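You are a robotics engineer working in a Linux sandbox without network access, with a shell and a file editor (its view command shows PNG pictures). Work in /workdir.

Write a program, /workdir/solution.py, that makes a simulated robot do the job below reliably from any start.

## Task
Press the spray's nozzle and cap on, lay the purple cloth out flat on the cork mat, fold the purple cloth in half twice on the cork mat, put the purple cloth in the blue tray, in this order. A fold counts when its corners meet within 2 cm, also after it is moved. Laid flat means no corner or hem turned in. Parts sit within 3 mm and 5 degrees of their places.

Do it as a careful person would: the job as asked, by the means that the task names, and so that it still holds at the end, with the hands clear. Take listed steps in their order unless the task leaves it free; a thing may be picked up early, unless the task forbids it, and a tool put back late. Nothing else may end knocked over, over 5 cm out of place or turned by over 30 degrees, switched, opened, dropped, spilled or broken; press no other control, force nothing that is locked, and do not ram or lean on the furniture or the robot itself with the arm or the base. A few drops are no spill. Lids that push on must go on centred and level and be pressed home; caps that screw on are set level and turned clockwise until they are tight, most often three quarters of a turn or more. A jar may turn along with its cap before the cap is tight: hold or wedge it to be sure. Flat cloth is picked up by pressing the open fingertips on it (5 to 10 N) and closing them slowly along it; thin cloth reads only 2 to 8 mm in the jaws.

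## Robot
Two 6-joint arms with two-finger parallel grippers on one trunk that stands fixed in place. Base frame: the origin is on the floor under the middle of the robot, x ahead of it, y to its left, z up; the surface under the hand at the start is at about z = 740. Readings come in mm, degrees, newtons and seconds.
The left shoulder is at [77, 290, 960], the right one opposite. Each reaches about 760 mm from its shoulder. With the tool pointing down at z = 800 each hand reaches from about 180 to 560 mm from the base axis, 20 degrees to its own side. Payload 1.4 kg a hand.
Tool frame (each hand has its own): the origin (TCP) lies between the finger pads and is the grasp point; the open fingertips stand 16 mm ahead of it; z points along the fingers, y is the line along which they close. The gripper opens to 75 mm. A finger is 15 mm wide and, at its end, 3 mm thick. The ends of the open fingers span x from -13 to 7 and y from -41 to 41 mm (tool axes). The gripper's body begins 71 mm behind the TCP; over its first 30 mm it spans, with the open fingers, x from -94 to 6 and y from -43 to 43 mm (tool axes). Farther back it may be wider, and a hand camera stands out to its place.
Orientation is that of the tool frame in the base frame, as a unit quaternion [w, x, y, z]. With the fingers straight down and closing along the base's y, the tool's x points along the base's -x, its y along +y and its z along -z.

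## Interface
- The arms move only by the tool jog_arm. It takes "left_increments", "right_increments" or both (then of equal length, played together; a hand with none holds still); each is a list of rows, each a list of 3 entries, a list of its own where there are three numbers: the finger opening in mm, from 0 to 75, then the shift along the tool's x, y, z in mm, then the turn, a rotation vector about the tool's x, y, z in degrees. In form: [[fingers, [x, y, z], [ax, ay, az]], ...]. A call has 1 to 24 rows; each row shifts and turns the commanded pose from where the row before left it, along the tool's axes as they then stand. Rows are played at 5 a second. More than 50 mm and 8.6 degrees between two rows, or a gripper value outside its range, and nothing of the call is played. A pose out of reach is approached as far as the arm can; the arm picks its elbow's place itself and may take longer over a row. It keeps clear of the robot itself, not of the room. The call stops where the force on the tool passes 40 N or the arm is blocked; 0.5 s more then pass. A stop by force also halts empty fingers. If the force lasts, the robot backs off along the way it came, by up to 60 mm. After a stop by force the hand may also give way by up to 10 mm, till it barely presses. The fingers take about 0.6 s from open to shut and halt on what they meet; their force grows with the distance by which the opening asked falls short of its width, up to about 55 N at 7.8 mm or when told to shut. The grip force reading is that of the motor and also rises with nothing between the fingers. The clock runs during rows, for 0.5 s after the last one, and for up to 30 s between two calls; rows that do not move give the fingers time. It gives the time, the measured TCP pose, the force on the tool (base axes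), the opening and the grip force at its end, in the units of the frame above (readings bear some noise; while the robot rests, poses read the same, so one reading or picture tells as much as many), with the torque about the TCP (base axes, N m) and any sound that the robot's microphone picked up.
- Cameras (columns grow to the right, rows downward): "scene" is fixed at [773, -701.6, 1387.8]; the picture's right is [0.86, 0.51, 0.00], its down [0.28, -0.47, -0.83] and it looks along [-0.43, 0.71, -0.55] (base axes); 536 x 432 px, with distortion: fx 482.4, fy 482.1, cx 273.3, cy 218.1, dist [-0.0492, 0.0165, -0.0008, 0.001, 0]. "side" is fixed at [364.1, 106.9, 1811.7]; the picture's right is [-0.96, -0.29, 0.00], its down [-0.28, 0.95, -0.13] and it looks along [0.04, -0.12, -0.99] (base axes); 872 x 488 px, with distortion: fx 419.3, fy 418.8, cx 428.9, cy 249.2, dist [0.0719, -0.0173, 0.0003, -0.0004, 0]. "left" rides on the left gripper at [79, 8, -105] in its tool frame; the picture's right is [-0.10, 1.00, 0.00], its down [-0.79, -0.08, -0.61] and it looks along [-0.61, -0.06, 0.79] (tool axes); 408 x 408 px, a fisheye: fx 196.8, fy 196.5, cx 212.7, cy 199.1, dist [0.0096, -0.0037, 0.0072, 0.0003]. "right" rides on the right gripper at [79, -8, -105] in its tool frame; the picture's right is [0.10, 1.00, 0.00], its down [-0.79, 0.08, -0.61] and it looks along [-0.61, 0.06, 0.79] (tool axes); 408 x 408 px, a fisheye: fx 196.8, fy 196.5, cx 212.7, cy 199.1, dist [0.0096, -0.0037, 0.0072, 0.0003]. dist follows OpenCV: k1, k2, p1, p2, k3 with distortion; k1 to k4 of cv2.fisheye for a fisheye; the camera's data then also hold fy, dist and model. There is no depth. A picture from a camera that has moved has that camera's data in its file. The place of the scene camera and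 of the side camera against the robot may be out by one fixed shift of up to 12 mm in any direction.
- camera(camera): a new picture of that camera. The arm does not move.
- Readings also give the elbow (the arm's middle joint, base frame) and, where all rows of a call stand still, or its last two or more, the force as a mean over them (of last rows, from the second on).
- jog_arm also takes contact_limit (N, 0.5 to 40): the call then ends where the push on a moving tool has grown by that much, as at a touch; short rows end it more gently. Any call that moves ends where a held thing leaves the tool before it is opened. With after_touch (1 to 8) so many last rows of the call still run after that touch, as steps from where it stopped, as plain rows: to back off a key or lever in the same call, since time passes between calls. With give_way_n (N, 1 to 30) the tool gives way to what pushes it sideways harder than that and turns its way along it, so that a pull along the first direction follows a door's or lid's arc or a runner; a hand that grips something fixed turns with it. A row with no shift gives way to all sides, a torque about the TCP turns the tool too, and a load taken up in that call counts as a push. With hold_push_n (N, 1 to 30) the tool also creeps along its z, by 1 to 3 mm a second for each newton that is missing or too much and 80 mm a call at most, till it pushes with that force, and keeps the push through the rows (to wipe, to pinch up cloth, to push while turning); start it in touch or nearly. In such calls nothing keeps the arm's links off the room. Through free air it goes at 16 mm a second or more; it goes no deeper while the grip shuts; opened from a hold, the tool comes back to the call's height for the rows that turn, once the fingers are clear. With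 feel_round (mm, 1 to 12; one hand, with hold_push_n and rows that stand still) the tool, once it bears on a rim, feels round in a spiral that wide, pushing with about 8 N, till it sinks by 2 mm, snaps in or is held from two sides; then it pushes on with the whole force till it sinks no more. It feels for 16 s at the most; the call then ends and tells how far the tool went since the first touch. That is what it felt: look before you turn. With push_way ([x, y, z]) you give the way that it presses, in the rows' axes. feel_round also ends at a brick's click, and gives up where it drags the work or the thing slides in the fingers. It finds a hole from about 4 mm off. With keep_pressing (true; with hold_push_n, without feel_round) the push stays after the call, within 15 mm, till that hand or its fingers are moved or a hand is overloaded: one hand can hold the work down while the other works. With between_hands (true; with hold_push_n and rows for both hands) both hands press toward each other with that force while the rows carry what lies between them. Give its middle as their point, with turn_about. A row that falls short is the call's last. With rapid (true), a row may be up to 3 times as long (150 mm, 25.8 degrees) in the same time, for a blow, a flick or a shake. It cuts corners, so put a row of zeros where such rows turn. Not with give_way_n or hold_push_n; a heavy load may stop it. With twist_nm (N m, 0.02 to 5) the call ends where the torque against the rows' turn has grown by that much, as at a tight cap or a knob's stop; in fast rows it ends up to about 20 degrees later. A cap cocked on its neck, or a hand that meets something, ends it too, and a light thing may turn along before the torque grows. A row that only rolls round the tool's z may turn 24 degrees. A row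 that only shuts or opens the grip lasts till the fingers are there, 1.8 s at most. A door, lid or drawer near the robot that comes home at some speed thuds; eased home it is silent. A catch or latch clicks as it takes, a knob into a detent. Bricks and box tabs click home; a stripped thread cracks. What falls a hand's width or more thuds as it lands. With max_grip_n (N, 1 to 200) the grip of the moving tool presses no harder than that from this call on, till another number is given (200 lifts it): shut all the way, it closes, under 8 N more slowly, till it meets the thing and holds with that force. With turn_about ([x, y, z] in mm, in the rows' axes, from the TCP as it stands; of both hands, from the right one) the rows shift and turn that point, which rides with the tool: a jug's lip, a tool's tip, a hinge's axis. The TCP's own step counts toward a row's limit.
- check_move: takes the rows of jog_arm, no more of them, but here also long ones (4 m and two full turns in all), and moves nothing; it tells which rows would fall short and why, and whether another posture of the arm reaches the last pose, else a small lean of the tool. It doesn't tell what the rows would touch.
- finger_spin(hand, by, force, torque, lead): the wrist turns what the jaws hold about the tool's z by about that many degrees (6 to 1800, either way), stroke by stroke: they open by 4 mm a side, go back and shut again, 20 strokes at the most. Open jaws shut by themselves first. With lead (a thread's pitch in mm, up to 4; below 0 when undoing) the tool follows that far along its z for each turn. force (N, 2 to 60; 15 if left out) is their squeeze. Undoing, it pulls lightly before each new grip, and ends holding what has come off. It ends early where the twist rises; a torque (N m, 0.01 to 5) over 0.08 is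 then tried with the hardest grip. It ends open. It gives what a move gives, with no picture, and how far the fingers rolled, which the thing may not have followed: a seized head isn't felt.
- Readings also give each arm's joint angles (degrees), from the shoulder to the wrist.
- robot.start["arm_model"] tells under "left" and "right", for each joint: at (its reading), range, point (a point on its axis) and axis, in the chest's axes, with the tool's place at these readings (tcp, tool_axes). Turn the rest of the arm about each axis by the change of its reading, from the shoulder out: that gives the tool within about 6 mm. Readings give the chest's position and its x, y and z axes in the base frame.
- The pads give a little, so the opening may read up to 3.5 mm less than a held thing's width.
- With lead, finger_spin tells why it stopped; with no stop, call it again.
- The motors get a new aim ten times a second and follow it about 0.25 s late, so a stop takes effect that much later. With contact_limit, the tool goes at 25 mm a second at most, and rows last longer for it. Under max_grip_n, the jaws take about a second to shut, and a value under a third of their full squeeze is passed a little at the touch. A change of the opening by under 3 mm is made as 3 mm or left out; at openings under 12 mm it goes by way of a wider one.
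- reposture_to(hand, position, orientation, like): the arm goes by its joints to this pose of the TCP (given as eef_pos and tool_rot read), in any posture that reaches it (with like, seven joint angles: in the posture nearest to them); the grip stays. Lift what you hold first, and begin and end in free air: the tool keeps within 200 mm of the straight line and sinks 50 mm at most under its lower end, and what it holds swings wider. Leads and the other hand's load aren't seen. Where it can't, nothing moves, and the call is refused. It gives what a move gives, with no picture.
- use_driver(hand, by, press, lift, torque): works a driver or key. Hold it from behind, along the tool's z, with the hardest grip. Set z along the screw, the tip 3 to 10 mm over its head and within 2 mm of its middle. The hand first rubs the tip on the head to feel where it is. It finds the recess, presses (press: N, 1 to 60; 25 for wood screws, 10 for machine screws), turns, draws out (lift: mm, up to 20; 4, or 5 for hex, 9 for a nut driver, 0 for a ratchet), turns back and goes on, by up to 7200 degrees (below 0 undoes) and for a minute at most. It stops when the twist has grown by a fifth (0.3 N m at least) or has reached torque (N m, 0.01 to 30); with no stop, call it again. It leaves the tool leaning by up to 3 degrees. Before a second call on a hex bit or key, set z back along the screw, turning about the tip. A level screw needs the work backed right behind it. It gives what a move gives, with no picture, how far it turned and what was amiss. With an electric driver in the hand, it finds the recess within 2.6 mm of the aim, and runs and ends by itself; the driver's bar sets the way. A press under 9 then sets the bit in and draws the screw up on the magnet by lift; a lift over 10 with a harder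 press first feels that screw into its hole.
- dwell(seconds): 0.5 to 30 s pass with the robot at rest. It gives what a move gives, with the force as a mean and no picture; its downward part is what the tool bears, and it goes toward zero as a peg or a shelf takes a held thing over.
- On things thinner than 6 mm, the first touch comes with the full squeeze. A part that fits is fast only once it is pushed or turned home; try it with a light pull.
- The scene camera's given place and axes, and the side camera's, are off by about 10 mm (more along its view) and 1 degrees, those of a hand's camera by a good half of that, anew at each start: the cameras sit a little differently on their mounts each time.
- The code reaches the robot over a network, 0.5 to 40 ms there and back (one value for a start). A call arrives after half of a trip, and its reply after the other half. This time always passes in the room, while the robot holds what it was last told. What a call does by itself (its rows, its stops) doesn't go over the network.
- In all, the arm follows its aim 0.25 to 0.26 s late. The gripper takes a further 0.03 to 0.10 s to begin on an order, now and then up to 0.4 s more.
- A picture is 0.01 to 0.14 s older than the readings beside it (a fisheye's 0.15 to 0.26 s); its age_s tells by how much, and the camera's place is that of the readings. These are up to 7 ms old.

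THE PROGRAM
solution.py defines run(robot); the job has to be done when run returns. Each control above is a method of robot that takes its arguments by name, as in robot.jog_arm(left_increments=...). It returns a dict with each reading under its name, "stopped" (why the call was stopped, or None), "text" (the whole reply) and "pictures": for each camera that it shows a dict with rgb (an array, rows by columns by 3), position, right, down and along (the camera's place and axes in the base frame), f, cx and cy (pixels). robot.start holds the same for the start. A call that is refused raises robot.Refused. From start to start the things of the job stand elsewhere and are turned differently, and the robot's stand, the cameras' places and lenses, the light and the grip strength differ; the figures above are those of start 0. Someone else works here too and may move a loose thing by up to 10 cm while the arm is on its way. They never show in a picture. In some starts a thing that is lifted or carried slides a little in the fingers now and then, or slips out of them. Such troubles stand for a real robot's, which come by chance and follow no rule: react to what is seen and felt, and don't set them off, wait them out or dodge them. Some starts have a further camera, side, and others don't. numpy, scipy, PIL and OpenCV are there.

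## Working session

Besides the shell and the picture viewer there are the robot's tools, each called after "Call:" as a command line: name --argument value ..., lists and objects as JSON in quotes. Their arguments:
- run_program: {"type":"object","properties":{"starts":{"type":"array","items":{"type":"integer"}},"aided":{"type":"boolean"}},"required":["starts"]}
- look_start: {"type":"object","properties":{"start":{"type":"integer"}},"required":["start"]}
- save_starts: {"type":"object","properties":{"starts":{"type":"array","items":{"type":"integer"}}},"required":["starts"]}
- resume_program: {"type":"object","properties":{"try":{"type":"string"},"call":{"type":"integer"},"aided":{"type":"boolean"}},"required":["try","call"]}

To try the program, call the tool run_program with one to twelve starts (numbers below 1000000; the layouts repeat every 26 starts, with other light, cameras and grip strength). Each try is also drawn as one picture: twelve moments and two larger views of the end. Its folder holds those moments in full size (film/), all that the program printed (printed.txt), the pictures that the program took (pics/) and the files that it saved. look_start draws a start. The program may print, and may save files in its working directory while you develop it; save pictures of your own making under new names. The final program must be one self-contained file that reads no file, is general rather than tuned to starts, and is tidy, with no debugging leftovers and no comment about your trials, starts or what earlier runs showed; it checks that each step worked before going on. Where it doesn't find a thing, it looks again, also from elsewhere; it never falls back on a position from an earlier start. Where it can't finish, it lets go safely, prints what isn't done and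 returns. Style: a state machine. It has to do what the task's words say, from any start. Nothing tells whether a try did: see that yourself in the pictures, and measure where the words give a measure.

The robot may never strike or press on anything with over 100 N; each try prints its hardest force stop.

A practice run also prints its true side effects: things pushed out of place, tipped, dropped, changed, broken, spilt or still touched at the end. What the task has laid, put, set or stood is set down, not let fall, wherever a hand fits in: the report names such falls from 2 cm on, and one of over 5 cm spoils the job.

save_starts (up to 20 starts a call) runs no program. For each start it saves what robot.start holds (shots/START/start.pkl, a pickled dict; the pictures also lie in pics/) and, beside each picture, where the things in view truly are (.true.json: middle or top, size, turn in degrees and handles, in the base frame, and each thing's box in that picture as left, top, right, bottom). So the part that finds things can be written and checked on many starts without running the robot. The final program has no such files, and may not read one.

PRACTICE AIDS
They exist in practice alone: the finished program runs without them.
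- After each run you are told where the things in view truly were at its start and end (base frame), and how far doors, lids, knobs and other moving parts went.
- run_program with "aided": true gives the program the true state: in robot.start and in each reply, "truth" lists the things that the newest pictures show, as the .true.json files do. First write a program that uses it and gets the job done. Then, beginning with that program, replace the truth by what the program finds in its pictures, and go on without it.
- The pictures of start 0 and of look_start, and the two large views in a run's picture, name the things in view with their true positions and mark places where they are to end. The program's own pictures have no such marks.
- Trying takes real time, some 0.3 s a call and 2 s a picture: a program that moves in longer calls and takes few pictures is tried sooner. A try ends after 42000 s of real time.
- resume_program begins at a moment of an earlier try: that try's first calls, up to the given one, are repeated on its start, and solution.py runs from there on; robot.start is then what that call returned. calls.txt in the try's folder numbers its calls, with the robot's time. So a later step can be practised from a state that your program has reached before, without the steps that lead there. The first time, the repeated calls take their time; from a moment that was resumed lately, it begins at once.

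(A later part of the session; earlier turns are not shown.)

```bash
cd /workdir && cat src/arm.py src/plan.py
```

```text
# ---------------------------------------------------------------- arms

class Failed(Exception):
    """A step did not work; the message says what was seen or felt."""


class GiveUp(Exception):
    """The job cannot be finished; the message says why."""


def path(start, end, step=30.0, turn=7.0):
    """Evenly spaced poses on the straight way from one pose to another, without the first."""
    spin = to_rotvec(start[1].T @ end[1])
    count = int(np.ceil(max(1.0, norm(end[0] - start[0]) / step, norm(spin) / turn)))
    return [(start[0] + (end[0] - start[0]) * k / count, start[1] @ from_rotvec(spin * k / count))
            for k in range(1, count + 1)]


class Arm:
    """One arm. Its point and axes are the true pose of the tool, as far as the model knows it."""

    LINK_GIVE = vec(0.04, 0.04, 0.05, 0.5, 0.7, 0.7)
    MOTOR_GIVE = vec(0.15, 0.125, 0.125, 1.8, 2.2, 2.5)

    def __init__(self, rig, side, start):
        self.rig, self.side = rig, side
        self.kin = Kinematics(start["arm_model"][side], start["chest position"])
        self.read(start)
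        camera = View(start["pictures"][side])
        point, axes = self.aim = self.kin.forward(self.q)
        self.model = TrueArm(self.kin, (axes.T @ (camera.origin - point), axes.T @ camera.axes))
        self.grip = min(self.width, OPEN)
        self.held, self.unloaded = None, []

    def read(self, reply):
        angles = np.delete(np.array(reply[self.side + "_joint angles"], float), 2)
        self.q = self.kin.inverse(np.array(reply[self.side + "_eef_pos"], float), self.kin.forward(angles)[1])
        if np.abs(self.q - angles).max() > 1.0:
            self.q = angles
        self.width = reply[self.side + "_grip_width"]
        self.force = np.array(reply.get(self.side + "_mean force") or reply[self.side + "_ft_force"], float)

    @property
    def pose(self):
        return self.model.tool(self.q)

    @property
    def point(self):
        return self.pose[0]

    @property
    def axes(self):
        return self.pose[1]

    @property
    def aimed(self):
        """The true pose that the motors are told to hold."""
        return self.model.tool(self.kin.inverse(*self.aim))

    def resync(self, lost, exact=False):
        """Keep the notion of the commanded pose near the measured one: stops and limits change it."""
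        point, axes = self.kin.forward(self.q)
        miss, turn = point - self.aim[0], to_rotvec(self.aim[1].T @ axes)
        share = 1.0 if lost else 0.0 if exact else 1.0 if norm(miss) > 20.0 or norm(turn) > 6.0 else 0.15
        self.aim = self.aim[0] + share * miss, self.aim[1] @ from_rotvec(share * turn)

    def margin(self, point, axes):
        return self.kin.margin(self.model.joints(point, axes))

    def rows(self, poses, grips):
        """Rows that take the commanded pose through true poses, and the commanded pose after each."""
        rows, aims = [], [self.aim]
        for pose, grip in zip(poses, grips):
            point, axes = aims[-1]
            goal = aims[-1] if pose is None else self.kin.forward(self.model.joints(*pose))
            shift, turn = axes.T @ (goal[0] - point), to_rotvec(axes.T @ goal[1])
            shift, turn = shift / max(1.0, norm(shift) / 49.0), turn / max(1.0, norm(turn) / 8.5)
            rows.append([float(np.clip(grip, 0.0, OPEN)), shift.tolist(), turn.tolist()])
            aims.append((point + axes @ shift, axes @ from_rotvec(turn)))
        return rows, aims[1:]

    def play(self, poses, grips=None, **options):
        return self.rig.play({self: poses}, None if grips is None else {self: grips}, **options)

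    def move(self, point, axes=None, step=30.0, grip=None, **options):
        start = self.aimed
        poses = path(start, (np.asarray(point, float), start[1] if axes is None else axes), step)
        return self.play(poses, None if grip is None else [grip] * len(poses), **options)

    def shift(self, by, **options):
        return self.move(self.aimed[0] + by, **options)

    def sink(self, goal, axes, most=3.0, step=2.5, onward=False):
        """Go straight down to a point in short steps, or till the push passes most (N), gives way or something snaps.

        Under a push the soft joints would swing the tool aside, so the command leads against that.
        It starts in free air unless it goes onward from a touch. Returns the push, the height and whether it snapped."""
        self.unloaded = self.unloaded if onward else []
        point, push, peak, snapped = self.point, 3.0 * onward, 0.0, False
        for _ in range(70):
            give = vec(0.0, 0.0, -np.clip(point[2] - goal[2], 0.5, step), 0.0, 0.0, 0.0)
            if push:
                give = self.kin.deflection(self.q, self.LINK_GIVE + self.MOTOR_GIVE)
                give *= -min(3.0, 4.0 / give[2])
            lean = to_rotvec(axes @ self.axes.T) - self.kin.deflection(self.q, self.LINK_GIVE)[3:] * push
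            lean *= 0.25 * (norm(lean) > 1.5)
            aside = at_height(goal - point, 0.0) * (0.8 if push else 0.45)
            aimed = self.aimed
            stopped = self.play([(aimed[0] + give[:3] + aside, from_rotvec(give[3:] + lean) @ aimed[1]), None, None], exact=True)
            recent = self.unloaded[-8:] or [self.force[2]]
            push = self.force[2] - np.median(recent)
            if push < np.clip(np.ptp(recent) + 1.5, 3.0, 6.0):
                self.unloaded.append(self.force[2])
                push = 0.0
            point = self.point + self.kin.deflection(self.q, self.LINK_GIVE)[:3] * push
            peak, snapped = max(peak, push), "snap" in str(self.rig.reply.get("heard"))
            log('      sink', round(push, 1), point - goal, self.force, snapped)
            if snapped or stopped or push > most or peak > max(push + 6.0, 9.0) or point[2] < goal[2] + 0.4:
                break
            if push and norm((point - goal)[:2]) > 7.0:
                break
        return push, point[2], snapped

    def fingers(self, opening, rows=1, **options):
        openings = np.linspace(min(self.width, OPEN), opening, rows + 1)[1:]
        return self.play([None] * rows, openings, **options)

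    def glimpse(self):
        """The hand camera's view, placed by the arm's model alone: best for seeing things against the hand."""
        self.play([None] * 2)
        view = View(self.rig.picture(self.side))
        view.origin, view.axes = self.model.camera(self.q)
        return view

    def look(self):
        """The hand camera's view, placed by the mat. A view from a new posture also refines the model."""
        view = self.glimpse()
        if all(np.abs(pose[0] - self.q).max() > 5.0 for pose in self.model.poses):
            self.model.learn(view, self.q, self.width, self.rig.mat)
        view.origin, view.axes = self.model.camera(self.q)
        self.rig.mat.locate(view, (0.25, 1.5))
        return view


class Rig:
    """The robot: both arms and the fixed cameras."""

    def __init__(self, robot):
        self.robot = robot
        self.left, self.right = self.arms = [Arm(self, side, robot.start) for side in ("left", "right")]
        self.fixed = {name: None for name in ("scene", "side") if name in robot.start["pictures"]}
        self.mat = self.tray = None
        self.posts = {}

    def picture(self, name):
        return self.robot.camera(camera=name)["pictures"][name]

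    def look(self, name):
        """A fixed camera's view, placed by the mat the first time that it shows the mat well."""
        view = View(self.picture(name))
        if self.fixed[name] is not None:
            view.origin, view.axes = self.fixed[name]
        elif self.mat.locate(view, (1.0, 15.0)) is not None:
            self.fixed[name] = view.origin, view.axes
        view.placed = self.fixed[name] is not None
        return view

    def play(self, poses, grips=None, exact=False, **options):
        """Play poses (None: stay) and openings for one arm or both. Returns why it stopped, if it did."""
        grips = grips or {}
        count = max(len(p) for p in poses.values())
        plans = {}
        for arm, way in poses.items():
            openings = list(grips.get(arm, [arm.grip]))
            plans[arm] = arm.rows(list(way) + [None] * (count - len(way)), openings + openings[-1:] * count)
        for first in range(0, count, 24):
            rows = {arm.side + "_increments": plan[0][first:first + 24] for arm, plan in plans.items()}
            self.reply = self.robot.jog_arm(**rows, **options)
            for arm in self.arms:
                arm.read(self.reply)
            for arm, (played, aims) in plans.items():
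                last = min(first + 24, count) - 1
                arm.grip, arm.aim = played[last][0], aims[last]
                arm.resync(bool(self.reply["stopped"]) or "hold_push_n" in options, exact)
            if self.reply["stopped"]:
                return self.reply["stopped"]
        return None


# ---------------------------------------------------------------- choosing postures

PAD = vec(2.0, 0.0, 16.0)
HAND_BALLS = np.array([[-14, 20, -25, 14], [-40, 22, -55, 20], [-76, 34, -90, 22], [-20, 34, -90, 22],
                       [-26, 72, -118, 18], [-66, 58, -118, 18]], float)
HAND_BALLS = np.vstack([HAND_BALLS, HAND_BALLS * [1, -1, 1, 1],
                        [[-44, 0, -150, 48], [-52, 0, -200, 64], [40, 0, -135, 14], [80, 0, -104, 22]]])
BALL_RADII = np.concatenate([HAND_BALLS[:, 3], [40.0, 36.0, 36.0, 36.0, 50.0, 62.0]])
CHEST_X, CHEST_TOP = 165.0, 960.0
# Room round the mat that is not the job's (low and high corner): wall, parts board, repair stand, leaflet.
KEEP_OUT = np.array([[[-900, 480, 0], [900, 900, 2000]], [[-85, -500, 0], [135, -328, 757]],
                     [[-85, -900, 0], [135, -500, 782]], [[162, -900, 0], [360, -353, 1005]]], float)
YAWS, TILTS = (grid.ravel() for grid in np.meshgrid(np.arange(-180.0, 180.0, 7.5), np.arange(-20.0, 76.0, 5.0)))
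POSTURES = tool_axes(YAWS, TILTS)
EASINGS = np.array([from_rotvec([x, y, 0.0]) @ rot(2, z) for x in range(-70, 71, 10) for y in range(-70, 71, 10)
                    for z in (-90, -65, -45, -30, -15, 0, 15, 30, 45, 65, 90) if np.hypot(x, y) < 75.0])


def angle_between(a, b):
    return np.degrees(np.arccos(np.clip(((a * b).sum((-1, -2)) - 1.0) / 2.0, -1.0, 1.0)))


def lowest_tip(axes):
    """How far the fingertips reach below the TCP."""
    return -axes[..., 2, 2] * 16.0 + np.maximum(-axes[..., 2, 0] * 7.0, axes[..., 2, 0] * 13.0)


def tip_pose(tip, axes, pad=PAD):
    """The pose that puts a spot of the pads over a point and the fingertips' lowest corner at its height."""
    point = tip - axes @ pad
    point[..., 2] = tip[..., 2] + lowest_tip(axes)
    return point, axes


def tip_of(pose):
    return at_height(pose[0] + pose[1] @ PAD, pose[0][2] - lowest_tip(pose[1]))


def balls(arm, point, axes):
    """Centres of balls that cover the hand and the forearm."""
    _, elbow, wrist, hand = arm.kin.chain(arm.kin.inverse(point, axes))[:4]
    links = [elbow + (wrist - elbow) * share for share in (0.0, 0.25, 0.5, 0.75, 1.0)] + [(wrist + hand) / 2]
    return np.concatenate([point[..., None, :] + HAND_BALLS[:, :3] @ np.swapaxes(axes, -1, -2), np.stack(links, -2)], -2)


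def gap(first, second):
    """The least distance between two sets of balls."""
    squares = (first ** 2).sum(-1)[..., None] + (second ** 2).sum(-1)[..., None, :] - 2.0 * first @ np.swapaxes(second, -1, -2)
    return (np.sqrt(np.abs(squares)) - BALL_RADII[:, None] - BALL_RADII).min((-1, -2))


def headroom(centres, rig, posts=None):
    """The least distance of balls from the bench, the chest, the room kept out of, the tray's rim and upright posts."""
    x, y, z = np.moveaxis(centres, -1, 0)
    chest = np.hypot(np.maximum(x - CHEST_X, 0.0), np.maximum(z - CHEST_TOP, 0.0))
    room = np.minimum(z - TABLE_Z, chest)
    local = np.concatenate([rig.mat.local(centres), z[..., None]], -1)
    for low, high in KEEP_OUT:
        room = np.minimum(room, norm(np.maximum(np.maximum(low - local, local - high), 0.0)))
    if rig.tray is not None:
        beside = np.abs(np.abs(rig.tray.local(centres)).max(-1) - Tray.HALF)
        room = np.minimum(room, np.hypot(np.maximum(beside - 3.0, 0.0), np.maximum(z - Tray.RIM, 0.0)))
    for place, radius, top in (rig.posts if posts is None else posts).values():
        beside = np.maximum(norm(centres[..., :2] - place[:2]) - radius, 0.0)
        room = np.minimum(room, np.hypot(beside, np.maximum(z - top, 0.0)))
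    return (room - BALL_RADII).min(-1)


def strain(arm, point, axes, lifts=(0.0,), spare=3.0, posts=None):
    """A cost for what poses lack of reach and room, also when lifted; 1000 or more if they cannot be taken."""
    cost = 0.0
    for lift in lifts:
        margin = arm.margin(point + UP * lift, axes)
        room = headroom(balls(arm, point + UP * lift, axes), arm.rig, posts)
        cost = cost + 1000.0 * (margin < spare) + 4.0 * np.maximum(8.0 - margin, 0.0)
        cost = cost + 1000.0 * (room < 2.0) + 2.0 * np.maximum(12.0 - room, 0.0)
    return cost


def best_postures(tips, options, costs, lifts=(0.0,)):
    """The cheapest of each arm's options for its fingertips' spot that keep the arms apart, and the cost of them all."""
    arms = list(tips)
    costs = [costs[arm] + strain(arm, *tip_pose(tips[arm], options[arm]), lifts) for arm in arms]
    order = [np.argsort(cost)[:150] for cost in costs]
    if len(arms) == 1:
        return {arms[0]: options[arms[0]][order[0][0]]}, costs[0].min()
    first, second = (balls(arm, *tip_pose(tips[arm], options[arm][best])) for arm, best in zip(arms, order))
    apart = gap(first[:, None], second[None])
    total = costs[0][order[0]][:, None] + costs[1][order[1]] + 1000.0 * (apart < 30.0) + 4.0 * np.maximum(60.0 - apart, 0.0)
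    picks = np.unravel_index(total.argmin(), total.shape)
    return {arm: options[arm][best[pick]] for arm, best, pick in zip(arms, order, picks)}, total.min()


def home(arm):
    """A pose at the arm's own side, clear of the work."""
    return vec(300.0, 290.0 * arm.kin.sign, 1030.0), tool_axes(0.0, 5.0)


def joint_ways(ends, step=35.0):
    """Poses for each arm between two sets of joint angles, in equal numbers of rows, kept from dipping to the bench."""
    for count in range(1, 200):
        ways = {arm: arm.model.tool(a + (b - a) * np.linspace(0, 1, count + 1)[:, None]) for arm, (a, b) in ends.items()}
        if all(norm(np.diff(points, axis=0)).max() < step and angle_between(axes[1:], axes[:-1]).max() < 7.5
               for points, axes in ways.values()):
            break
    for points, _ in ways.values():
        points[:, 2] = np.maximum(points[:, 2], min(points[0, 2], points[-1, 2], MAT_Z + 110.0))
    return ways


def glide(rig, goals, grips=None):
    """Move hands through free air by their joints, by the shortest route that keeps them clear."""
    now = {arm: arm.kin.inverse(*arm.aim) for arm in rig.arms}
    end = {arm: arm.model.joints(*goals[arm]) if arm in goals else now[arm] for arm in rig.arms}
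    rest = {arm: arm.model.joints(*home(arm)) for arm in rig.arms}
    stops = {arm: [(now[arm], now[arm]), (end[arm], end[arm]), (now[arm], end[arm])]
             + [(rest[arm], rest[arm]), (rest[arm], end[arm]), (now[arm], rest[arm])] * (arm in goals) for arm in rig.arms}
    routes = [[now, end]] + [[now, *({rig.left: a, rig.right: b} for a, b in zip(left, right)), end]
                             for left in stops[rig.left] for right in stops[rig.right]]
    best = None
    for route in sorted(routes, key=lambda r: sum(max(np.abs(a[arm] - b[arm]).max() for arm in a) for a, b in zip(r, r[1:]))):
        legs = [joint_ways({arm: (a[arm], b[arm]) for arm in a}) for a, b in zip(route, route[1:])
                if any(a[arm] is not b[arm] for arm in a)]
        if not legs:
            return None
        ways = {arm: [np.concatenate([leg[arm][k][1:] for leg in legs]) for k in (0, 1)] for arm in rig.arms}
        covers = [balls(arm, *ways[arm]) for arm in rig.arms]
        room = np.min([gap(*covers) - 35.0] + [headroom(cover, rig) for arm, cover in zip(rig.arms, covers) if arm in goals], 0)
        lack = min(15.0, room[0], room[-1]) - 1.0 - room.min()
        if best is None or lack < best[0]:
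            best = lack, ways
        if lack <= 0.0:
            break
    if best[0] > 15.0:
        raise Failed("there is no clear way for the arms")
    return rig.play({arm: list(zip(*best[1][arm])) for arm in goals}, grips)


def plan_carry(starts, ways, wishes, step=22.0):
    """Poses that lead fingertips along ways together, each hand as near as it can be to the axes wished for, and their cost."""
    last, poses, worst = starts, {arm: [] for arm in ways}, 0.0
    for k in range(len(next(iter(ways.values())))):
        tips = {arm: way[k] for arm, way in ways.items()}
        options = {arm: EASINGS @ wishes[arm][k] for arm in ways}
        costs = {arm: angle_between(EASINGS, np.eye(3)) + angle_between(options[arm], last[arm][1]) ** 2 / 60.0 for arm in ways}
        postures, cost = best_postures(tips, options, costs)
        goals, worst = {arm: tip_pose(tips[arm], postures[arm]) for arm in ways}, max(worst, cost)
        count = max(len(path(last[arm], goals[arm], step)) for arm in ways)
        for arm in ways:
            start, spin = tip_of(last[arm]), to_rotvec(last[arm][1].T @ postures[arm])
            poses[arm] += [tip_pose(start + (tips[arm] - start) * share, last[arm][1] @ from_rotvec(spin * share))
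                           for share in np.arange(1, count + 1) / count]
        last = goals
    return poses, worst
```

```bash
cd /workdir && cat src/exp_base.py src/exp_job.py src/exp_fold3.py src/dev.py
```

```text
import random
def tc(): return np.array([world(c) for c in T('cloth')['own_corners']])
def yt(A): return int(heading(-A[:,0])),int(round(np.degrees(np.arcsin(-A[2,0]))))
def spy(tag):
    if MATTRUE[0] is None or not globals().get('SPY'): return
    W[0].rig.look('scene').tag=tag; log('   spy',tag,[(int(norm(tc()-tip_of(a.pose)).argmin()),ints(min(tc()-tip_of(a.pose),key=norm)),a.width) for a in W[0].rig.arms],ints(tc()))
LAST={}
import random
def LEAN():
    LAST['lean']=random.choice(globals().get('LEANS',[0.,25.])); return LAST['lean']
def before():
    if MATTRUE[0] is not None: LAST['before']=tc()
def px(plan,p): return tuple(np.int32(np.array(plan.xy.shape[:2])-1-(np.asarray(p)[:2]-plan.low))[::-1].tolist())
def save_top():
    im=LAST['im']; plan=LAST['plan']; c=LAST['c']
    u,v=px(plan,c); u=int(np.clip(u,240,im.shape[1]-240)); v=int(np.clip(v,220,im.shape[0]-220))
    out=im[v-220:v+220,u-240:u+240].copy()
    cv2.putText(out,LAST['text'],(5,432),0,.7,(0,255,255),2); cv2.imwrite(LAST['file'],out)
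def mark(tips,unlike):
    for p in tips.values(): cv2.circle(LAST['im'],px(LAST['plan'],p),9,(0,255,0),2)
    LAST['text']+=f' u{unlike:.0f}'; save_top()
    if MATTRUE[0] is not None: log('   choose',round(unlike),[(int(norm(tc()-p).argmin()),int(norm(tc()-p).min())) for p in tips.values()])
def show(o,q,tag):
    plan=o.plan; view=o.views[0]
    im=np.clip(plan.of(view,view.image,745)[::-1,::-1,::-1]*190,0,255).astype(np.uint8).copy()
    for p in o.points[::4]: cv2.circle(im,px(plan,p),0,(0,255,255),-1)
    for k in o.corners: cv2.putText(im,str(int(k.angle)),px(plan,k.point-k.inward*16),0,.55,(255,255,255),1)
    text=f'{tag} a{o.area:.2f}'
    log('   QUAD',tag,'area',round(o.area,3),'sides',q.sides,'gaps',q.gaps,'wob',round(q.wobble,1))
    if MATTRUE[0] is not None:
        C=tc(); t=T('cloth'); text+=f" o{t['lies_open']}"
        for i,p in enumerate(C):
            cv2.circle(im,px(plan,p),4,(0,0,255),-1);cv2.putText(im,f'{i}:{int(p[2]-743)}',px(plan,p+[-16,0,0]),0,.55,(0,0,255),1)
        log('   TRUE',tag,t['lies_open'],'top',t['top_z'],'sides',norm(C-np.roll(C,-1,0)).round(),'z',(C[:,2]-743).round())
        if tag=='fold1' and 'before' in LAST:
            B=LAST['before']; far=np.argsort(-B[:,0]); prs=[(i,min(far[2:],key=lambda j:abs(B[j,1]-B[i,1]))) for i in sorted(far[:2],key=lambda i:-B[i,1])]
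            LAST['m1']=max(norm(C[i]-C[j]) for i,j in prs); LAST['prs']=prs; log('   MISS1',ints(prs),[ints(C[i]-C[j]) for i,j in prs])
            text+=' m'+str([int(norm(C[i]-C[j])) for i,j in prs])
        if tag in('fold2','tray') and 'prs' in LAST:
            (a,b),(c,d)=LAST['prs']; m=int(norm(C[:,None]-C).max())
            log('   MISS2',tag,'max',m,'first',[ints(C[i]-C[j]) for i,j in LAST['prs']],'second',[ints(C[i]-C[j]) for i,j in ((c,a),(d,b))])
            text+=f' m{m}'; LAST['m2']=m
    LAST.update(im=im,plan=plan,text=text,c=o.centre,file=f'top_{NCALL[0]:04d}.png'); save_top()
    for v in o.views: v.tag='survey_'+tag
    closeups(q,tag)
PAR=dict(want1=0.,want2=0.,g3=0.,short=170.,long=30.,quarter=180.,skew=0.,taut=0,ease=-3.)
PROFS=dict(old=[(35.,30.),(0.,14.)],high=[(24.,75.),(7.,32.),(0.,12.)])
BASE=dict(jaws='t',jw=.3,depth=26.,open=44.,prof=PROFS['high'],ease=-3.)
PAR.update(BASE)
def draw(what,good=True):
    c=random.choice; v={}
    if not globals().get('DRAW'): return
    if what=='spread':
        PAR.update(BASE)
        if good:
            v=dict(c([dict(jaws='t',depth=26.,open=44.),dict(jaws='t',depth=20.,open=36.),dict(jaws='y',depth=24.,open=38.,jw=1.),dict(jaws='r',depth=26.,open=40.,jw=1.)]),p=c(['old','high','high']),ease=c([-8.,-3.]))
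            PAR['prof']=PROFS[v['p']]
    if what=='fold1': v=dict(taut=c([0,-3.]),ease=-3.,want1=c([0.,4.]))
    if what=='fold2': v=dict(skew=c([0.,8.,16.]),want2=4.)
    PAR.update(v); log('DRAW',what,v)
def ints(a): return str(np.round(a).astype(int).tolist()).replace(' ','')
def truehalves(arm,way):
    if MATTRUE[0] is None: return ''
    d=tc()-tip_of(arm.pose); return ints(d@way)+ints(d@np.cross(way,UP))
def rel(tag,arms,way,wish):
    if MATTRUE[0] is None or not globals().get('SPY'): return
    v=W[0].rig.look('scene'); v.tag=tag; d=tc()-at_height(np.mean([tip_of(a.pose) for a in arms],0),743)
    log('   ',tag,int(angle_between(arms[0].axes,wish)),'along',ints(d@way),'out',ints(d@np.cross(way,UP)),'z',ints(d[:,2]),'w',[a.width for a in arms])
def closeup(arm,point,yaw,tag):
    pts=at_height(point,787.)+45*np.stack([np.cos(np.radians(YAWS)),np.sin(np.radians(YAWS)),0*YAWS],-1)
    cost=np.abs(wrap(YAWS-yaw))+2*np.abs(TILTS-20)+strain(arm,pts,POSTURES,(0.,60.)); k=cost.argmin()
    if cost[k]>1000: return log('   no closeup')
    other=[a for a in arm.rig.arms if a is not arm][0]
    glide(arm.rig,{arm:(pts[k]+UP*70,POSTURES[k]),other:home(other)}); arm.move(pts[k],POSTURES[k]); v=arm.look(); v.tag='close_'+tag; arm.shift(UP*70)
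def closeups(q,tag):
    rig=W[0].rig
    if not globals().get('CLOSE'): return
    if tag=='fold1' and q.sides.min()<175:
        closeup(rig.left,q.corners[(q.corners@vec(1,1,0)).argmax()],-120,tag); closeup(rig.right,q.corners[(q.corners@vec(1,-1,0)).argmax()],120,tag)
    if tag=='fold2' and q.sides.max()<190:
        closeup(rig.right,q.corners[(q.corners@vec(1,-1,0)).argmax()],120,tag)
def next_variant():
    for i,v in enumerate(globals().get('VARIANTS',[])):
        try: os.mkdir(f'/tmp/var_{TAG}_{i}')
        except FileExistsError: continue
        PAR.update(v); log('VARIANT',v); return
def tag(v,t): v.tag=t
def tw(n): return world(T(n)['centre'])
def st(tag,*names):
    if MATTRUE[0] is None: return
    log('   ',tag,[(n,tw(n).round(1).tolist(),T(n).get('yaw'),T(n).get('tilt')) for n in names if any(n in k for k in W[0].truth)])
def misalign(arm,held,bottle):
    if MATTRUE[0] is None: return
    believed=arm.point+arm.axes@held.centre-bottle.centre; true=tw(held.name)-tw('bottle')+UP*13.5
    e=true-believed; a=unit(np.cross(arm.axes[:,1],UP))
    log('   MISALIGN ahead',round(e@a,1),'side',round(e@arm.axes[:,1],1),'z',round(e[2],1),yt(arm.axes))
def print(*a): log('PRINT',*a)
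def experiment(w,rig,extra):
    G=globals()
    if rig is None: job=Job(w); w.rig=job.rig; name='calibrate'
    else: job,name=extra
    name=(rig and G.get('FORCE')) or name
    state=getattr(job,name); next_variant()
    if not hasattr(job.rig,'tray'): job.rig.tray=None
    if rig is not None: job.recheck=job.look_at_cloth if job.rig.tray else job.locate_tray
    for a in job.rig.arms: a.__dict__.setdefault('empty',SHUT)
    if G.get('SHUTS') and rig is None:
        for i in range(99):
            try: os.mkdir(f'/tmp/var_{TAG}_s{i}'); G['SHUT']=SHUTS[i%len(SHUTS)]; log('SHUT',SHUT); break
            except FileExistsError: pass
    if not hasattr(job,'seen'):
        job.seen=survey(job.rig) if not job.loose and name not in('look_at_cloth','fold_second') else None
    now=lambda: getattr(job.rig,'reply',{'t':0})['t']
    try:
        while state and state.__name__ not in STOP and now()<G.get('TMAX',400):
            log('STATE',state.__name__,now())
            try: state=state()
            except (Failed,w.Refused) as e:
                log('FAILED',e); state=None if G.get('NOREC') else job.recover
            if state and state.__name__=='find_parts' and G.get('NOSPRAY'):
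                job.loose=[]; job.rig.posts={'bottle':Bottle(tw('bottle')-UP*13.5).post}; state=job.locate_tray
            if state and state.__name__=='finish' and G.get('LOOP'): log('DONE',now()); job.visits={}; state=job.start_over('again',job.open_square)
            if state and G.get('LOOP') and MATTRUE[0] is not None:
                if state.__name__=='take_end' and LAST.get('m1',0)>20: state=job.start_over('miss1',job.open_strip)
                if state.__name__=='stow_cloth' and LAST.get('m2',0)>32: state=job.start_over('miss2',job.open_square)
            if state and state.__name__ in CHECK: checkpoint(state.__name__,(job,state.__name__))
    except GiveUp as e: job.stand_down(e)
    log('END',now(),job.visits)

def at_corner(hold, e=None):
    if MATTRUE[0] is None: return ''
    C = tc(); e = hold.corner if e is None else e
    d = np.column_stack([(C - e) @ hold.way, (C - e) @ hold.side, C[:, 2] - e[2]]); return ' '.join(f'{i}:{ints(d[i])}' for i in range(4) if norm(d[i]) < 80)
def ytl(A):
    L=np.degrees(np.arcsin(A[2,1])); return yt(A)+(int(round(L)),)
def lying(tag, holds, pic=True):
    if MATTRUE[0] is None: return log('   ',tag,*[ytl(a.axes) for a in holds])
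    W[0].rig.look('scene').tag = tag
    for a in holds:
        if pic and globals().get('HANDS'): a.glimpse().tag = tag
    log('   ', tag, *[f'{a.side[0]} w{a.width} {ytl(a.axes)} ' + at_corner(h) for a, h in holds.items()])
def held(tag, holds):
    if MATTRUE[0] is None: return log('   ',tag,*[ytl(a.axes) for a in holds],round(gap(*[balls(a,*a.pose) for a in W[0].rig.arms])) if W[0] else '')
    W[0].rig.look('scene').tag = tag
    log('   ', tag, *[f'{a.side[0]} w{a.width} {ytl(a.axes)} ' + at_corner(h, tip_of(a.pose)) for a, h in holds.items()])
def both(tag, arm, hold, goal, wish):
    miss=int(angle_between(arm.axes,wish))
    if MATTRUE[0] is None: return log('   ',tag,ytl(arm.axes),miss)
    W[0].rig.look('scene').tag = tag
    log('   ', tag, f'w{arm.width}', miss, at_corner(hold, tip_of(arm.pose)), '|', at_corner(goal))

def draw(what,*a):
    if not globals().get('DRAW'): return
    v={k:random.choice(o) for k,o in DRAW.get(what,{}).items()}
    if v: PAR.update(v); log('DRAW',what,v)
PAR.update(dips=(1.3,2.4),pushes=(7.,10.),far=430.,overs=(6.,-4.),in3=26.,g3=40.,lean3=0.,fall3=(20.,0.),h3=[22,26,32,42,52,58,58,58],prof3=((110.,58.),(58.,50.),(22.,30.),(0.,14.)),hx=11.,lean1=15.,pre=20.,depth1=21.,depth2=20.,fall2=(20.,30.),
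  arc2=[[(20,65,.98,-5,5,-5),(45,90,.98,-20,10,-10)],[(70,75,.98,-35,15,-15),(90,58,.98,-45,20,-15)],[(110,50,.98,-45,25,-15)],[(130,46,.98,-35,30,-15)],[(150,42,.98,-22,35,-15)],[(168,32,.99,-8,40,-15),(180,14,1.,0,40,-15)]])
def stack(tag,arm):
    if MATTRUE[0] is None: return log('   ',tag,ytl(arm.axes))
    W[0].rig.look('scene').tag=tag; C=tc(); (a,b),(c,d)=LAST['prs']; C=C[[a,b,d,c]]
    log('   ',tag,f'w{arm.width}',ytl(arm.axes),'grip',ints(C[3]-tip_of(arm.pose)),'DAB-C',*[ints(p-C[3]) for p in C[:3]],'max',int(norm(C[:,None]-C).max()))
import types,pickle,os,io,builtins,traceback
np.set_printoptions(precision=1,suppress=True,linewidth=160)
_log=open('dev.txt','w')
NCALL=[0];CALLS=[]
def log(*a):
    builtins.print(f'[{NCALL[0]}]',*[np.round(x,2) if isinstance(x,float) else x for x in a],file=_log,flush=True)
class Wrap:
    def __init__(s,robot): s.r=robot;s.start=robot.start;s.Refused=robot.Refused;s.truth={};s.note(robot.start);s.pics=[];s.rig=None
    def note(s,r):
        for t in r.get('truth') or []:
            if 'centre' in t or t['name'] not in s.truth: s.truth[t['name']]=t
    def __getattr__(s,n):
        def f(**k):
            r=getattr(s.r,n)(**k);NCALL[0]+=1;s.note(r)
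            if n!='camera': CALLS.append((NCALL[0],n,k,{a:b for a,b in r.items() if a not in('pictures','truth','text')}))
            if r.get('stopped'): log('STOP',n,r['stopped'])
            for l in r.get('text','').split('\n'):
                if l and not l.startswith(('t:','left_','right_','chest','left joints','right joints','stopped in row','stops so far','hardest press')) and n!='camera': log('TEXT',l[:300])
            return r
        return f
SHOTS=[]
_View=View
class View(_View):
    def __init__(s,p):
        super().__init__(p); s.pic=p; s.n=NCALL[0]; s.tag=''
        w=W[0]
        if w is not None:
            s.truth=dict(w.truth)
            if w.rig is not None and w.rig.mat is not None: s.arms={a.side:(a.pose,a.width,a.q,a.model.camera_mount()) for a in w.rig.arms}
        SHOTS.append(s)
        if len(SHOTS)>12: SHOTS[-12]=types.SimpleNamespace(**{k:v for k,v in SHOTS[-12].__dict__.items() if k!='image' and (k!='pic' or SHOTS[-12].tag or globals().get('ALLSHOTS'))})
W=[None]
def dump():
    rig=W[0].rig
    pickle.dump(({a:b for a,b in W[0].start.items() if a not in('pictures','truth','text')},CALLS),open('calls.pkl','wb'))
    pickle.dump(dict(mat=(rig.mat.centre,rig.mat.axes) if rig and rig.mat else None,shots=[{k:v for k,v in s.__dict__.items() if k in('pic','n','tag','truth','arms','origin','axes','mount')} for s in SHOTS if s.tag or globals().get('ALLSHOTS')]),open('shots.pkl','wb'))
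def T(name):
    return [t for n,t in W[0].truth.items() if name in n][0]
def world(p):
    m=W[0].rig.mat
    return m.centre+(np.array(p,float)-MATTRUE[0])@m.axes.T
MATTRUE=[None]
class _P(pickle.Pickler):
    def persistent_id(s,o): return 'robot' if o is W[0] else None
    def reducer_override(s,o):
        if isinstance(o,type) and globals().get(o.__name__) is o and o.__name__ in MINE: return _cls,(o.__name__,)
        return NotImplemented
def _cls(n): return globals()[n]
def _enc(o,seen):
    if o is W[0]: return ('@robot',)
    if isinstance(o,type): return ('@cls',o.__name__)
    if type(o).__name__ in MINE:
        if id(o) in seen: return ('@ref',id(o))
        seen.add(id(o)); return ('@obj',type(o).__name__,id(o),_enc({k:v for k,v in o.__dict__.items() if k not in('reply','pic','truth','seen','arms0','recheck')},seen))
    if isinstance(o,dict): return ('@dict',[(_enc(k,seen),_enc(v,seen)) for k,v in o.items()])
    if isinstance(o,list): return [_enc(v,seen) for v in o]
    if isinstance(o,tuple): return ('@tup',[_enc(v,seen) for v in o])
    return o
def _dec(o,seen):
    if isinstance(o,list): return [_dec(v,seen) for v in o]
    if isinstance(o,tuple):
        if o[0]=='@robot': return W[0]
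        if o[0]=='@cls': return globals()[o[1]]
        if o[0]=='@ref': return seen[o[1]]
        if o[0]=='@tup': return tuple(_dec(v,seen) for v in o[1])
        if o[0]=='@dict': return {_dec(k,seen):_dec(v,seen) for k,v in o[1]}
        x=seen[o[2]]=object.__new__(globals()[o[1]]);x.__dict__.update(_dec(o[3],seen));return x
    return o
class _Mine:
    def __contains__(s,n): return isinstance(globals().get(n),type) and getattr(globals()[n],'__module__','')==Rig.__module__ and n!='Wrap'
MINE=_Mine()
def checkpoint(name,extra=None):
    rig=W[0].rig
    rig.left.play([None])
    W[0].truth['@last']={k:v for k,v in LAST.items() if k in('prs','before')}
    pickle.dump((_enc((rig,extra),set()),NCALL[0],MATTRUE[0],W[0].truth),open(f'ck_{rig.reply["t"]:.1f}.pkl','wb'))
    log('CHECKPOINT',name,'t',rig.reply['t'],'call',NCALL[0])
def begin(robot):
    W[0]=w=Wrap(robot)
    if robot.start['t']>0:
        import glob
        fs=sorted(glob.glob(f'/workdir/runs/*/ck_{robot.start["t"]:.1f}.pkl'))
        for f in fs[::-1]:
            st,NCALL[0],MATTRUE[0],tr=pickle.load(open(f,'rb'))
            rig,extra=_dec(st,{})
            if norm(rig.right.kin.forward(rig.right.q)[0]-robot.start['right_eef_pos'])<1.5: break
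        else: raise SystemExit('no checkpoint '+str(fs))
        w.truth={**tr,**w.truth};LAST.update(tr.get('@last',{}));w.rig=rig;[a.resync(False) for a in rig.arms];rig.reply=robot.start
        return rig,extra
    if 'cork mat' in w.truth: MATTRUE[0]=np.array(w.truth['cork mat']['top'])
    return None,None
def run(robot):
    rig,extra=begin(robot)
    try: experiment(W[0],rig,extra)
    except Exception:
        log(traceback.format_exc()); builtins.print('EXC',traceback.format_exc()[-100:])
    finally: dump()
```

```bash
cd /workdir && for s in 0 6 11 13; do echo "=== $s"; grep -n "STATE fold_first" runs/093_start$s/dev.txt | head -3; awk '/STATE fold_first/{f=1} f' runs/093_start$s/dev.txt | grep -v "hover\|TEXT" | cut -c1-210 | head -48; done
```

```text
=== 0
204:[385] STATE fold_first 525.1
[385] STATE fold_first 525.1
[385] DRAW fold1 {'pre': 20.0, 'depth1': 23.0}
[389]    corner [2,0] 2:[0,2,6]
[393]    rake [('l', 20.0, (0, 25), '[3,1,1]', 1.7, 1)]
[395]     taken l w1.7 (0, 25, -2) 2:[-1,-10,14]
[399]     put l w23.6 (1, 25, -2) 2:[5,3,11]
[405]    corner [1,1] 1:[1,-1,2]
[405]    corner [6,5] 0:[-1,1,6]
[409]    rake [('l', 23.0, (-89, 12), '[-3,2,2]', 0.8, 6), ('r', 23.0, (90, 12), '[4,2,1]', 2.3, 1)]
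[411]     taken l w0.8 (-89, 13, 1) 1:[-1,-9,-3] r w2.3 (90, 13, -3) 0:[-1,-14,2]
[413]     pulled l w0.8 (-90, 13, 0) 1:[1,-9,-2] r w2.3 (90, 13, 0) 0:[0,-13,2]
[414]     far l w0.8 (-90, 13, 0) 2:[16,0,10] r w2.3 (90, 13, 0) 3:[5,3,1]
[417]    corner [17,2] 2:[3,-3,10]
[419]    corner [6,2] 3:[1,1,1]
[422]     down l w0.8 (-85, 11, -15) 1:[18,5,9] 2:[4,-5,6] r w2.3 (86, 11, 16) 0:[21,1,13] 3:[-2,2,1]
[425]     laid l w23.6 (-85, 11, -15) 1:[-28,9,10] 2:[4,-6,4] r w23.9 (86, 11, 15) 0:[-28,3,10] 3:[-3,2,1]
[425] STATE check_first 577.7
[430]    QUAD fold1 area 0.54 sides [166.  292.6 157.3 300.5] gaps [7.8 4.5 9.  5.4] wob 6.4
[430]    TRUE fold1 0.54 top 770.0 sides [277.  36. 293.  27.] z [10. 10.  4.  1.]
[430]    MISS1 [[2,1],[3,0]] ['[-32,15,-6]', '[-25,-1,-9]']
[431] CHECKPOINT take_end t 583.2 call 431
[431] STATE take_end 583.2
[431] DRAW fold2 {'depth2': 20.0}
[431]    corner [2,0] 0:[2,3,10] 3:[1,28,1]
[435]    corner [3,3] 1:[9,3,10] 2:[-6,35,4]
[439]    rake [('r', 20.0, (0, 28), '[-8,1,1]', 1.9, 7)]
[441]     taken r w1.7 (-2, 29, 0) 1:[-1,-9,5] 2:[-16,21,-4]
[445]    under 0.0 0.5
[446]     lifted r w1.7 (-2, 29, 1) 1:[-2,-9,6] 2:[-24,22,-33]
[446] STATE fold_second 601.0
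[448]     arc w1.7 1 1:[1,-10,5] | 0:[7,-5,11] 3:[1,29,1]
[450]     arc w1.7 1 1:[4,-8,4] | 0:[7,-5,11] 3:[1,29,1]
[452]     arc w1.7 1 1:[5,-8,4] | 0:[7,-6,9] 3:[1,29,1]
[454]     arc w1.7 2 1:[4,-9,4] | 0:[7,-6,9] 3:[1,29,1]
[456]     arc w1.7 2 1:[2,-9,3] 3:[43,-43,-41] | 0:[7,-6,8] 3:[1,29,1]
[458]     arc w1.7 31 0:[21,-27,-4] 1:[0,-10,9] 3:[28,9,-12] | 0:[8,-7,9] 1:[29,11,22] 3:[1,29,1]
[460]     down r w1.7 (-39, 25, 36) 0:[8,-10,1] 1:[26,5,25] 3:[1,29,1]
[463]     laid r w19.9 (-41, 27, 37) 0:[7,-10,2] 1:[10,7,23] 3:[1,29,1]
[463] STATE check_second 617.1
[468]    QUAD fold2 area 0.36 sides [167.3 261.6 182.  145.6] gaps [ 4.9  7.2 16.7  3.7] wob 15.9
[468]    TRUE fold2 0.37 top 782.0 sides [ 27. 227. 237.  39.] z [ 2. 23.  1.  1.]
[468]    MISS2 fold2 max 236 first ['[13,225,-22]', '[-39,-5,-1]'] second ['[-35,-234,0]', '[17,-4,-21]']
[468] PRINT the second fold's corners do not meet: laying it out again
[468] END 621.5 {'finding the mat': 1, 'putting the nozzle on': 1, 'putting the cap on': 1, 'standing the cap up': 1, 'finding the tray': 1, 'laying the cloth flat': 6, 'folding the cloth': 1}
=== 6
204:[400] STATE fold_first 521.5
[400] STATE fold_first 521.5
[400] DRAW fold1 {'pre': 0.0, 'depth1': 19.0}
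[406]    corner [-2,5] 3:[-2,2,3]
[406]    corner [-3,3] 0:[-1,-4,6]
[410]    rake [('l', 19.0, (-92, 12), '[-3,2,1]', 1.6, 5), ('r', 19.0, (87, 12), '[4,3,2]', 1.3, 1)]
[412]     taken l w1.6 (-91, 12, 1) 3:[0,0,0] r w1.3 (87, 13, -3) 0:[-1,-12,5]
[414]     pulled l w1.6 (-92, 12, 0) 3:[2,-2,-1] r w1.3 (87, 13, 0) 0:[0,-12,5]
[415]     far l w1.6 (-92, 12, 0) 2:[6,-5,9] r w1.3 (87, 13, 0) 1:[0,20,8]
[418]    corner [9,-3] 2:[0,-1,9]
[420]    corner [0,18] 1:[3,2,8]
[423]     down l w1.3 (-88, 11, -15) 2:[1,0,10] 3:[9,12,13] r w1.3 (83, 11, 15) 0:[10,1,16] 1:[3,2,7]
[426]     laid l w24.4 (-88, 11, -15) 2:[0,-2,9] 3:[0,3,9] r w24.4 (84, 12, 15) 0:[7,0,6] 1:[2,1,6]
[426] STATE check_first 555.1
[431]    QUAD fold1 area 0.49 sides [149.1 290.7 148.1 297.3] gaps [2.5 6.  4.3 2.4] wob 4.1
[431]    TRUE fold1 0.5 top 759.0 sides [  5. 285.   5. 281.] z [6. 6. 9. 9.]
[431]    MISS1 [[2,3],[1,0]] ['[0,5,0]', '[5,1,0]']
[432] CHECKPOINT take_end t 560.8 call 432
[432] STATE take_end 560.8
[432] DRAW fold2 {'depth2': 20.0}
[432]    corner [0,4] 0:[3,6,6] 1:[4,1,6]
[436]    corner [0,3] 2:[2,3,9] 3:[7,3,9]
[440]    rake [('r', 20.0, (1, 20), '[-5,2,1]', 2.6, 9)]
[442]     taken r w2.6 (0, 21, -1) 2:[-2,-1,6] 3:[-2,-4,14]
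[446]    under 0.0 0.63
[447]     lifted r w2.6 (0, 21, -1) 2:[-2,-1,7] 3:[-2,-4,15]
[447] STATE fold_second 578.5
[449]     arc w2.6 1 2:[1,-3,6] 3:[4,-6,13] | 0:[3,6,6] 1:[4,1,6]
[451]     arc w2.6 1 2:[3,-2,6] 3:[8,-3,11] | 0:[3,6,6] 1:[4,1,6]
[453]     arc w2.6 1 2:[4,-2,6] 3:[9,-2,11] | 0:[2,6,5] 1:[4,1,6]
[455]     arc w2.6 2 2:[5,-2,6] 3:[10,-3,11] | 0:[2,6,5] 1:[4,1,6]
[457]     arc w2.6 2 2:[4,-3,6] 3:[9,-6,10] | 0:[2,6,5] 1:[4,1,6]
[459]     arc w2.6 1 0:[25,-3,-11] 1:[22,-8,-10] 2:[2,-5,5] 3:[6,-8,9] | 0:[1,6,4] 1:[4,1,5] 2:[24,5,20] 3:[20,1,24]
[461]     down r w2.6 (-2, 5, 40) 0:[1,6,5] 1:[4,1,5] 2:[23,11,19] 3:[19,6,23]
[464]     laid r w20.3 (-2, 5, 40) 0:[1,6,4] 1:[4,1,5] 2:[16,4,16] 3:[8,2,11]
[464] STATE check_second 594.4
[469]    QUAD fold2 area 0.25 sides [146.5 149.7 155.9 147.7] gaps [1.3 4.6 6.6 2.5] wob 4.3
[469]    TRUE fold2 0.26 top 763.0 sides [ 6. 17. 10. 11.] z [ 4.  5. 16. 11.]
[469]    MISS2 fold2 max 19 first ['[-2,8,5]', '[5,3,1]'] second ['[3,-12,-11]', '[-4,-7,-7]']
[470] CHECKPOINT stow_cloth t 599.2 call 470
[470] STATE stow_cloth 599.2
[475]    tray [194.7 331.9] [218.5 219.1] 0.37
[484]     rake w4.4 (0, 26, 1) grip [25,-127,1] DAB-C [2,15,12] [0,3,5] [-5,-2,1] max 21
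[486]     tow w3.4 (3, 23, -1) grip [25,-136,-23] DAB-C [10,28,12] [11,15,4] [5,9,-1] max 32
[488]     tow w3.4 (2, 25, -1) grip [24,-131,-41] DAB-C [12,26,9] [11,15,3] [6,9,-1] max 30
[490]     tow w3.4 (1, 25, -1) grip [40,-114,-24] DAB-C [9,27,2] [10,11,-5] [5,6,-9] max 28
[492]     tow w3.1 (-3, 30, 7) grip [25,-138,3] DAB-C [14,33,10] [13,16,1] [7,12,-4] max 37
[495]     free w20.3 (-4, 30, 8) grip [23,-150,-31] DAB-C [15,33,9] [13,16,1] [8,12,-4] max 37
[495] STATE check_tray 629.0
=== 11
310:[517] STATE fold_first 667.8
[517] STATE fold_first 667.8
[517] DRAW fold1 {'pre': 20.0, 'depth1': 19.0}
[521]    corner [4,-3] 2:[0,-2,4]
[525]    rake [('l', 20.0, (1, 30), '[1,3,1]', 1.8, 1)]
[527]     taken l w1.8 (3, 30, -2) 2:[1,-15,11]
[531]     put l w24.1 (4, 30, -3) 2:[2,-1,6]
[537]    corner [14,2] 1:[2,-2,1]
[537]    corner [2,2] 0:[1,-2,1]
[541]    rake [('l', 19.0, (-89, 12), '[3,0,2]', 0.0, 1), ('r', 19.0, (90, 12), '[2,-2,0]', 1.6, 1)]
[542] STOP jog_arm stopped in row 2 (left hand): the held thing left the tool; the commanded pose is now the measured one
[543]     taken l w0.0 (-89, 13, 2) 1:[-10,-5,-1] r w1.6 (90, 12, -2) 0:[-1,-12,0]
[548]    corner [6,2] 1:[6,9,11]
[552]    rake [('l', 23.0, (-89, 12), '[1,1,3]', 2.2, 5)]
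[554]     taken l w2.2 (-88, 12, 1) 1:[-1,-2,10] r w1.6 (90, 12, -2) 0:[0,-12,1]
[556]     pulled l w2.2 (-88, 13, 0) 1:[2,-3,10] r w1.6 (91, 13, 0) 0:[0,-12,-2]
[557]     far l w2.2 (-88, 13, 0) 2:[-3,3,4] r w1.6 (91, 13, 0) 3:[4,-1,3]
[560]    corner [-2,5] 2:[0,-2,4]
[562]    corner [5,2] 3:[1,-3,3]
[565]     down l w2.2 (-85, 11, -15) 1:[11,13,22] 2:[0,-2,5] r w1.6 (87, 11, 15) 0:[11,1,12] 3:[-1,-3,1]
[568]     laid l w23.7 (-85, 13, -12) 1:[-6,7,6] 2:[0,-2,4] r w24.1 (87, 11, 15) 0:[2,0,4] 3:[0,-3,1]
[568] STATE check_first 732.5
[573]    QUAD fold1 area 0.48 sides [145.2 284.9 146.8 299.9] gaps [4.5 4.3 6.5 8. ] wob 5.2
[573]    TRUE fold1 0.49 top 759.0 sides [276.  11. 287.   4.] z [4. 6. 4. 1.]
[573]    MISS1 [[2,1],[3,0]] ['[-6,9,-2]', '[2,-2,-3]']
[574] CHECKPOINT take_end t 738.1 call 574
[574] STATE take_end 738.1
[574] DRAW fold2 {'depth2': 20.0}
[574]    corner [-1,2] 0:[2,4,4] 3:[0,2,1]
[578]    corner [0,2] 1:[8,2,6] 2:[-1,8,4]
[582]    rake [('r', 20.0, (0, 22), '[-5,2,-1]', 1.9, 7)]
[584]     taken r w1.9 (-1, 23, -1) 1:[-1,-4,11] 2:[-16,-9,-4]
[588]    under 0.87 0.0
[589]     lifted r w1.9 (-1, 23, -2) 1:[-1,-3,10] 2:[-28,-12,-32]
[593]     put r w23.8 (-1, 24, -1) 1:[-6,-3,10] 2:[-6,3,3]
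[597]    corner [0,0] 1:[-5,-4,10] 2:[-5,2,3]
[601]    rake [('r', 24.0, (0, 20), '[-2,-2,-1]', 7.0, 6)]
[603]     taken r w7.0 (0, 20, -2) 1:[-3,-11,18] 2:[0,-11,-8]
[607]    under 0.87 0.0
[608]     lifted r w7.0 (0, 20, -2) 1:[-5,-10,18] 2:[-25,-18,-33]
[612]     put r w23.8 (0, 20, -1) 1:[0,-11,16] 2:[1,-2,1]
[616]    corner [0,0] 1:[-1,-10,16] 2:[0,-1,1]
[620]    rake [('r', 28.0, (0, 20), '[-2,-1,0]', 4.2, 6)]
[622]     taken r w4.2 (0, 20, -2) 1:[-3,-21,20] 2:[-3,-12,0]
[626]    under 0.0 0.77
[627]     lifted r w4.2 (0, 20, -2) 1:[-4,-21,19] 2:[-3,-12,-1]
[627] STATE fold_second 799.9
[629]     arc w4.2 1 1:[8,-22,15] 2:[1,-11,-4] | 0:[14,-17,3] 3:[2,3,1]
[631]     arc w4.0 1 1:[19,-16,12] 2:[3,-9,-5] | 0:[14,-17,3] 3:[2,3,1]
=== 13
361:[626] STATE fold_first 783.6
[626] STATE fold_first 783.6
[626] DRAW fold1 {'pre': 20.0, 'depth1': 19.0}
[630]    corner [-2,2] 1:[-1,0,1]
[634]    rake [('l', 20.0, (2, 28), '[1,1,0]', 1.7, 2)]
[636]     taken l w1.7 (3, 27, -2) 1:[-1,-9,7]
[640]     put l w23.5 (3, 26, -1) 1:[5,2,9]
[646]    corner [4,2] 0:[2,-2,9]
[646]    corner [2,-2] 3:[0,-2,1]
[650]    rake [('l', 19.0, (-90, 12), '[-2,4,1]', 5.5, 6), ('r', 19.0, (89, 12), '[2,1,2]', 0.6, 3)]
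[651] STOP jog_arm stopped in row 2 (right hand): the held thing left the tool; the commanded pose is now the measured one
[652]     taken l w1.7 (-89, 12, 1) 0:[-2,-19,0] r w0.0 (89, 12, -2) 3:[-26,-10,-8]
[657]    corner [-4,5] 3:[1,4,4]
[661]    rake [('r', 23.0, (89, 12), '[-7,-2,1]', 1.7, 7)]
[663]     taken l w1.7 (-89, 12, 1) 0:[-1,-19,0] r w1.7 (88, 13, 0) 3:[-1,-1,9]
[665]     pulled l w1.7 (-90, 13, -1) 0:[1,-19,-4] r w1.7 (88, 13, 0) 3:[1,-2,10]
[666]     far l w1.7 (-90, 13, -1) 1:[-1,4,8] r w1.7 (88, 13, 0) 2:[14,15,18]
[669]    corner [-4,6] 1:[4,-2,8]
[671]    corner [10,6] 2:[6,8,18]
[674]     down l w1.7 (-86, 11, -14) 0:[10,-4,10] 1:[4,-2,9] r w1.7 (100, 1, 17) 2:[5,7,18] 3:[14,14,16]
[677]     laid l w23.5 (-86, 13, -13) 0:[-2,-3,4] 1:[4,-4,4] r w24.4 (100, 2, 17) 2:[-1,5,14] 3:[5,4,10]
[677] STATE check_first 849.2
[682]    QUAD fold1 area 0.49 sides [146.7 289.3 148.9 300.9] gaps [6.4 6.7 0.9 9.1] wob 6.3
[682]    TRUE fold1 0.5 top 764.0 sides [  6. 284.   7. 283.] z [ 4.  4. 14. 10.]
[682]    MISS1 [[1,0],[2,3]] ['[-6,1,0]', '[6,1,4]']
[683] CHECKPOINT take_end t 855.4 call 683
[683] STATE take_end 855.4
[683] DRAW fold2 {'depth2': 20.0}
[683]    corner [4,-1] 2:[4,4,14] 3:[3,10,10]
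[687]    corner [0,-4] 0:[1,1,4] 1:[-1,7,4]
[691]    rake [('r', 20.0, (1, 15), '[-3,0,2]', 2.6, 7)]
[693]     taken r w2.6 (1, 15, -2) 0:[-1,-14,14] 1:[-2,-1,-2]
[697]    under 0.0 0.87
[698]     lifted r w2.6 (0, 15, -2) 0:[-3,-13,14] 1:[-3,-1,-2]
[698] STATE fold_second 873.4
[700]     arc w2.6 1 0:[6,-13,11] 1:[-2,-1,-2] | 2:[7,7,15] 3:[24,-3,7]
[702]     arc w2.6 1 0:[12,-9,9] 1:[-1,-2,-2] | 2:[7,8,16] 3:[24,-2,8]
[704]     arc w2.6 1 0:[13,-7,9] 1:[-1,-1,-1] | 2:[7,8,16] 3:[24,-3,7]
[706]     arc w2.6 1 0:[12,-10,9] 1:[-3,-1,-1] | 2:[7,8,15] 3:[24,-3,7]
[708]     arc w2.6 1 0:[9,-11,9] 1:[-3,-1,0] 2:[38,-60,-28] | 2:[7,7,15] 3:[24,-3,7]
[710]     arc w2.6 34 0:[5,-12,15] 1:[0,-1,0] 2:[25,-5,-6] 3:[10,-15,-14] | 0:[25,-2,34] 1:[31,9,19] 2:[6,5,13] 3:[21,-5,5]
[712]     down r w2.6 (-9, 16, 12) 0:[21,2,30] 1:[28,12,15] 2:[5,4,11] 3:[20,-5,6]
[715]     laid r w20.3 (-9, 17, 11) 0:[3,-1,11] 1:[28,6,19] 2:[5,3,9] 3:[20,-6,5]
[715] STATE check_second 889.4
[720]    QUAD fold2 area 0.25 sides [149.2 146.5 155.6 146.3] gaps [7.  6.3 5.1 7. ] wob 4.9
[720]    TRUE fold2 0.26 top 772.0 sides [27. 26. 18. 18.] z [11. 19.  9.  5.]
[720]    MISS2 fold2 max 26 first ['[-8,24,8]', '[-8,-16,4]'] second ['[4,-23,-10]', '[4,17,-6]']
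[721] CHECKPOINT stow_cloth t 894.4 call 721
[721] STATE stow_cloth 894.4
```

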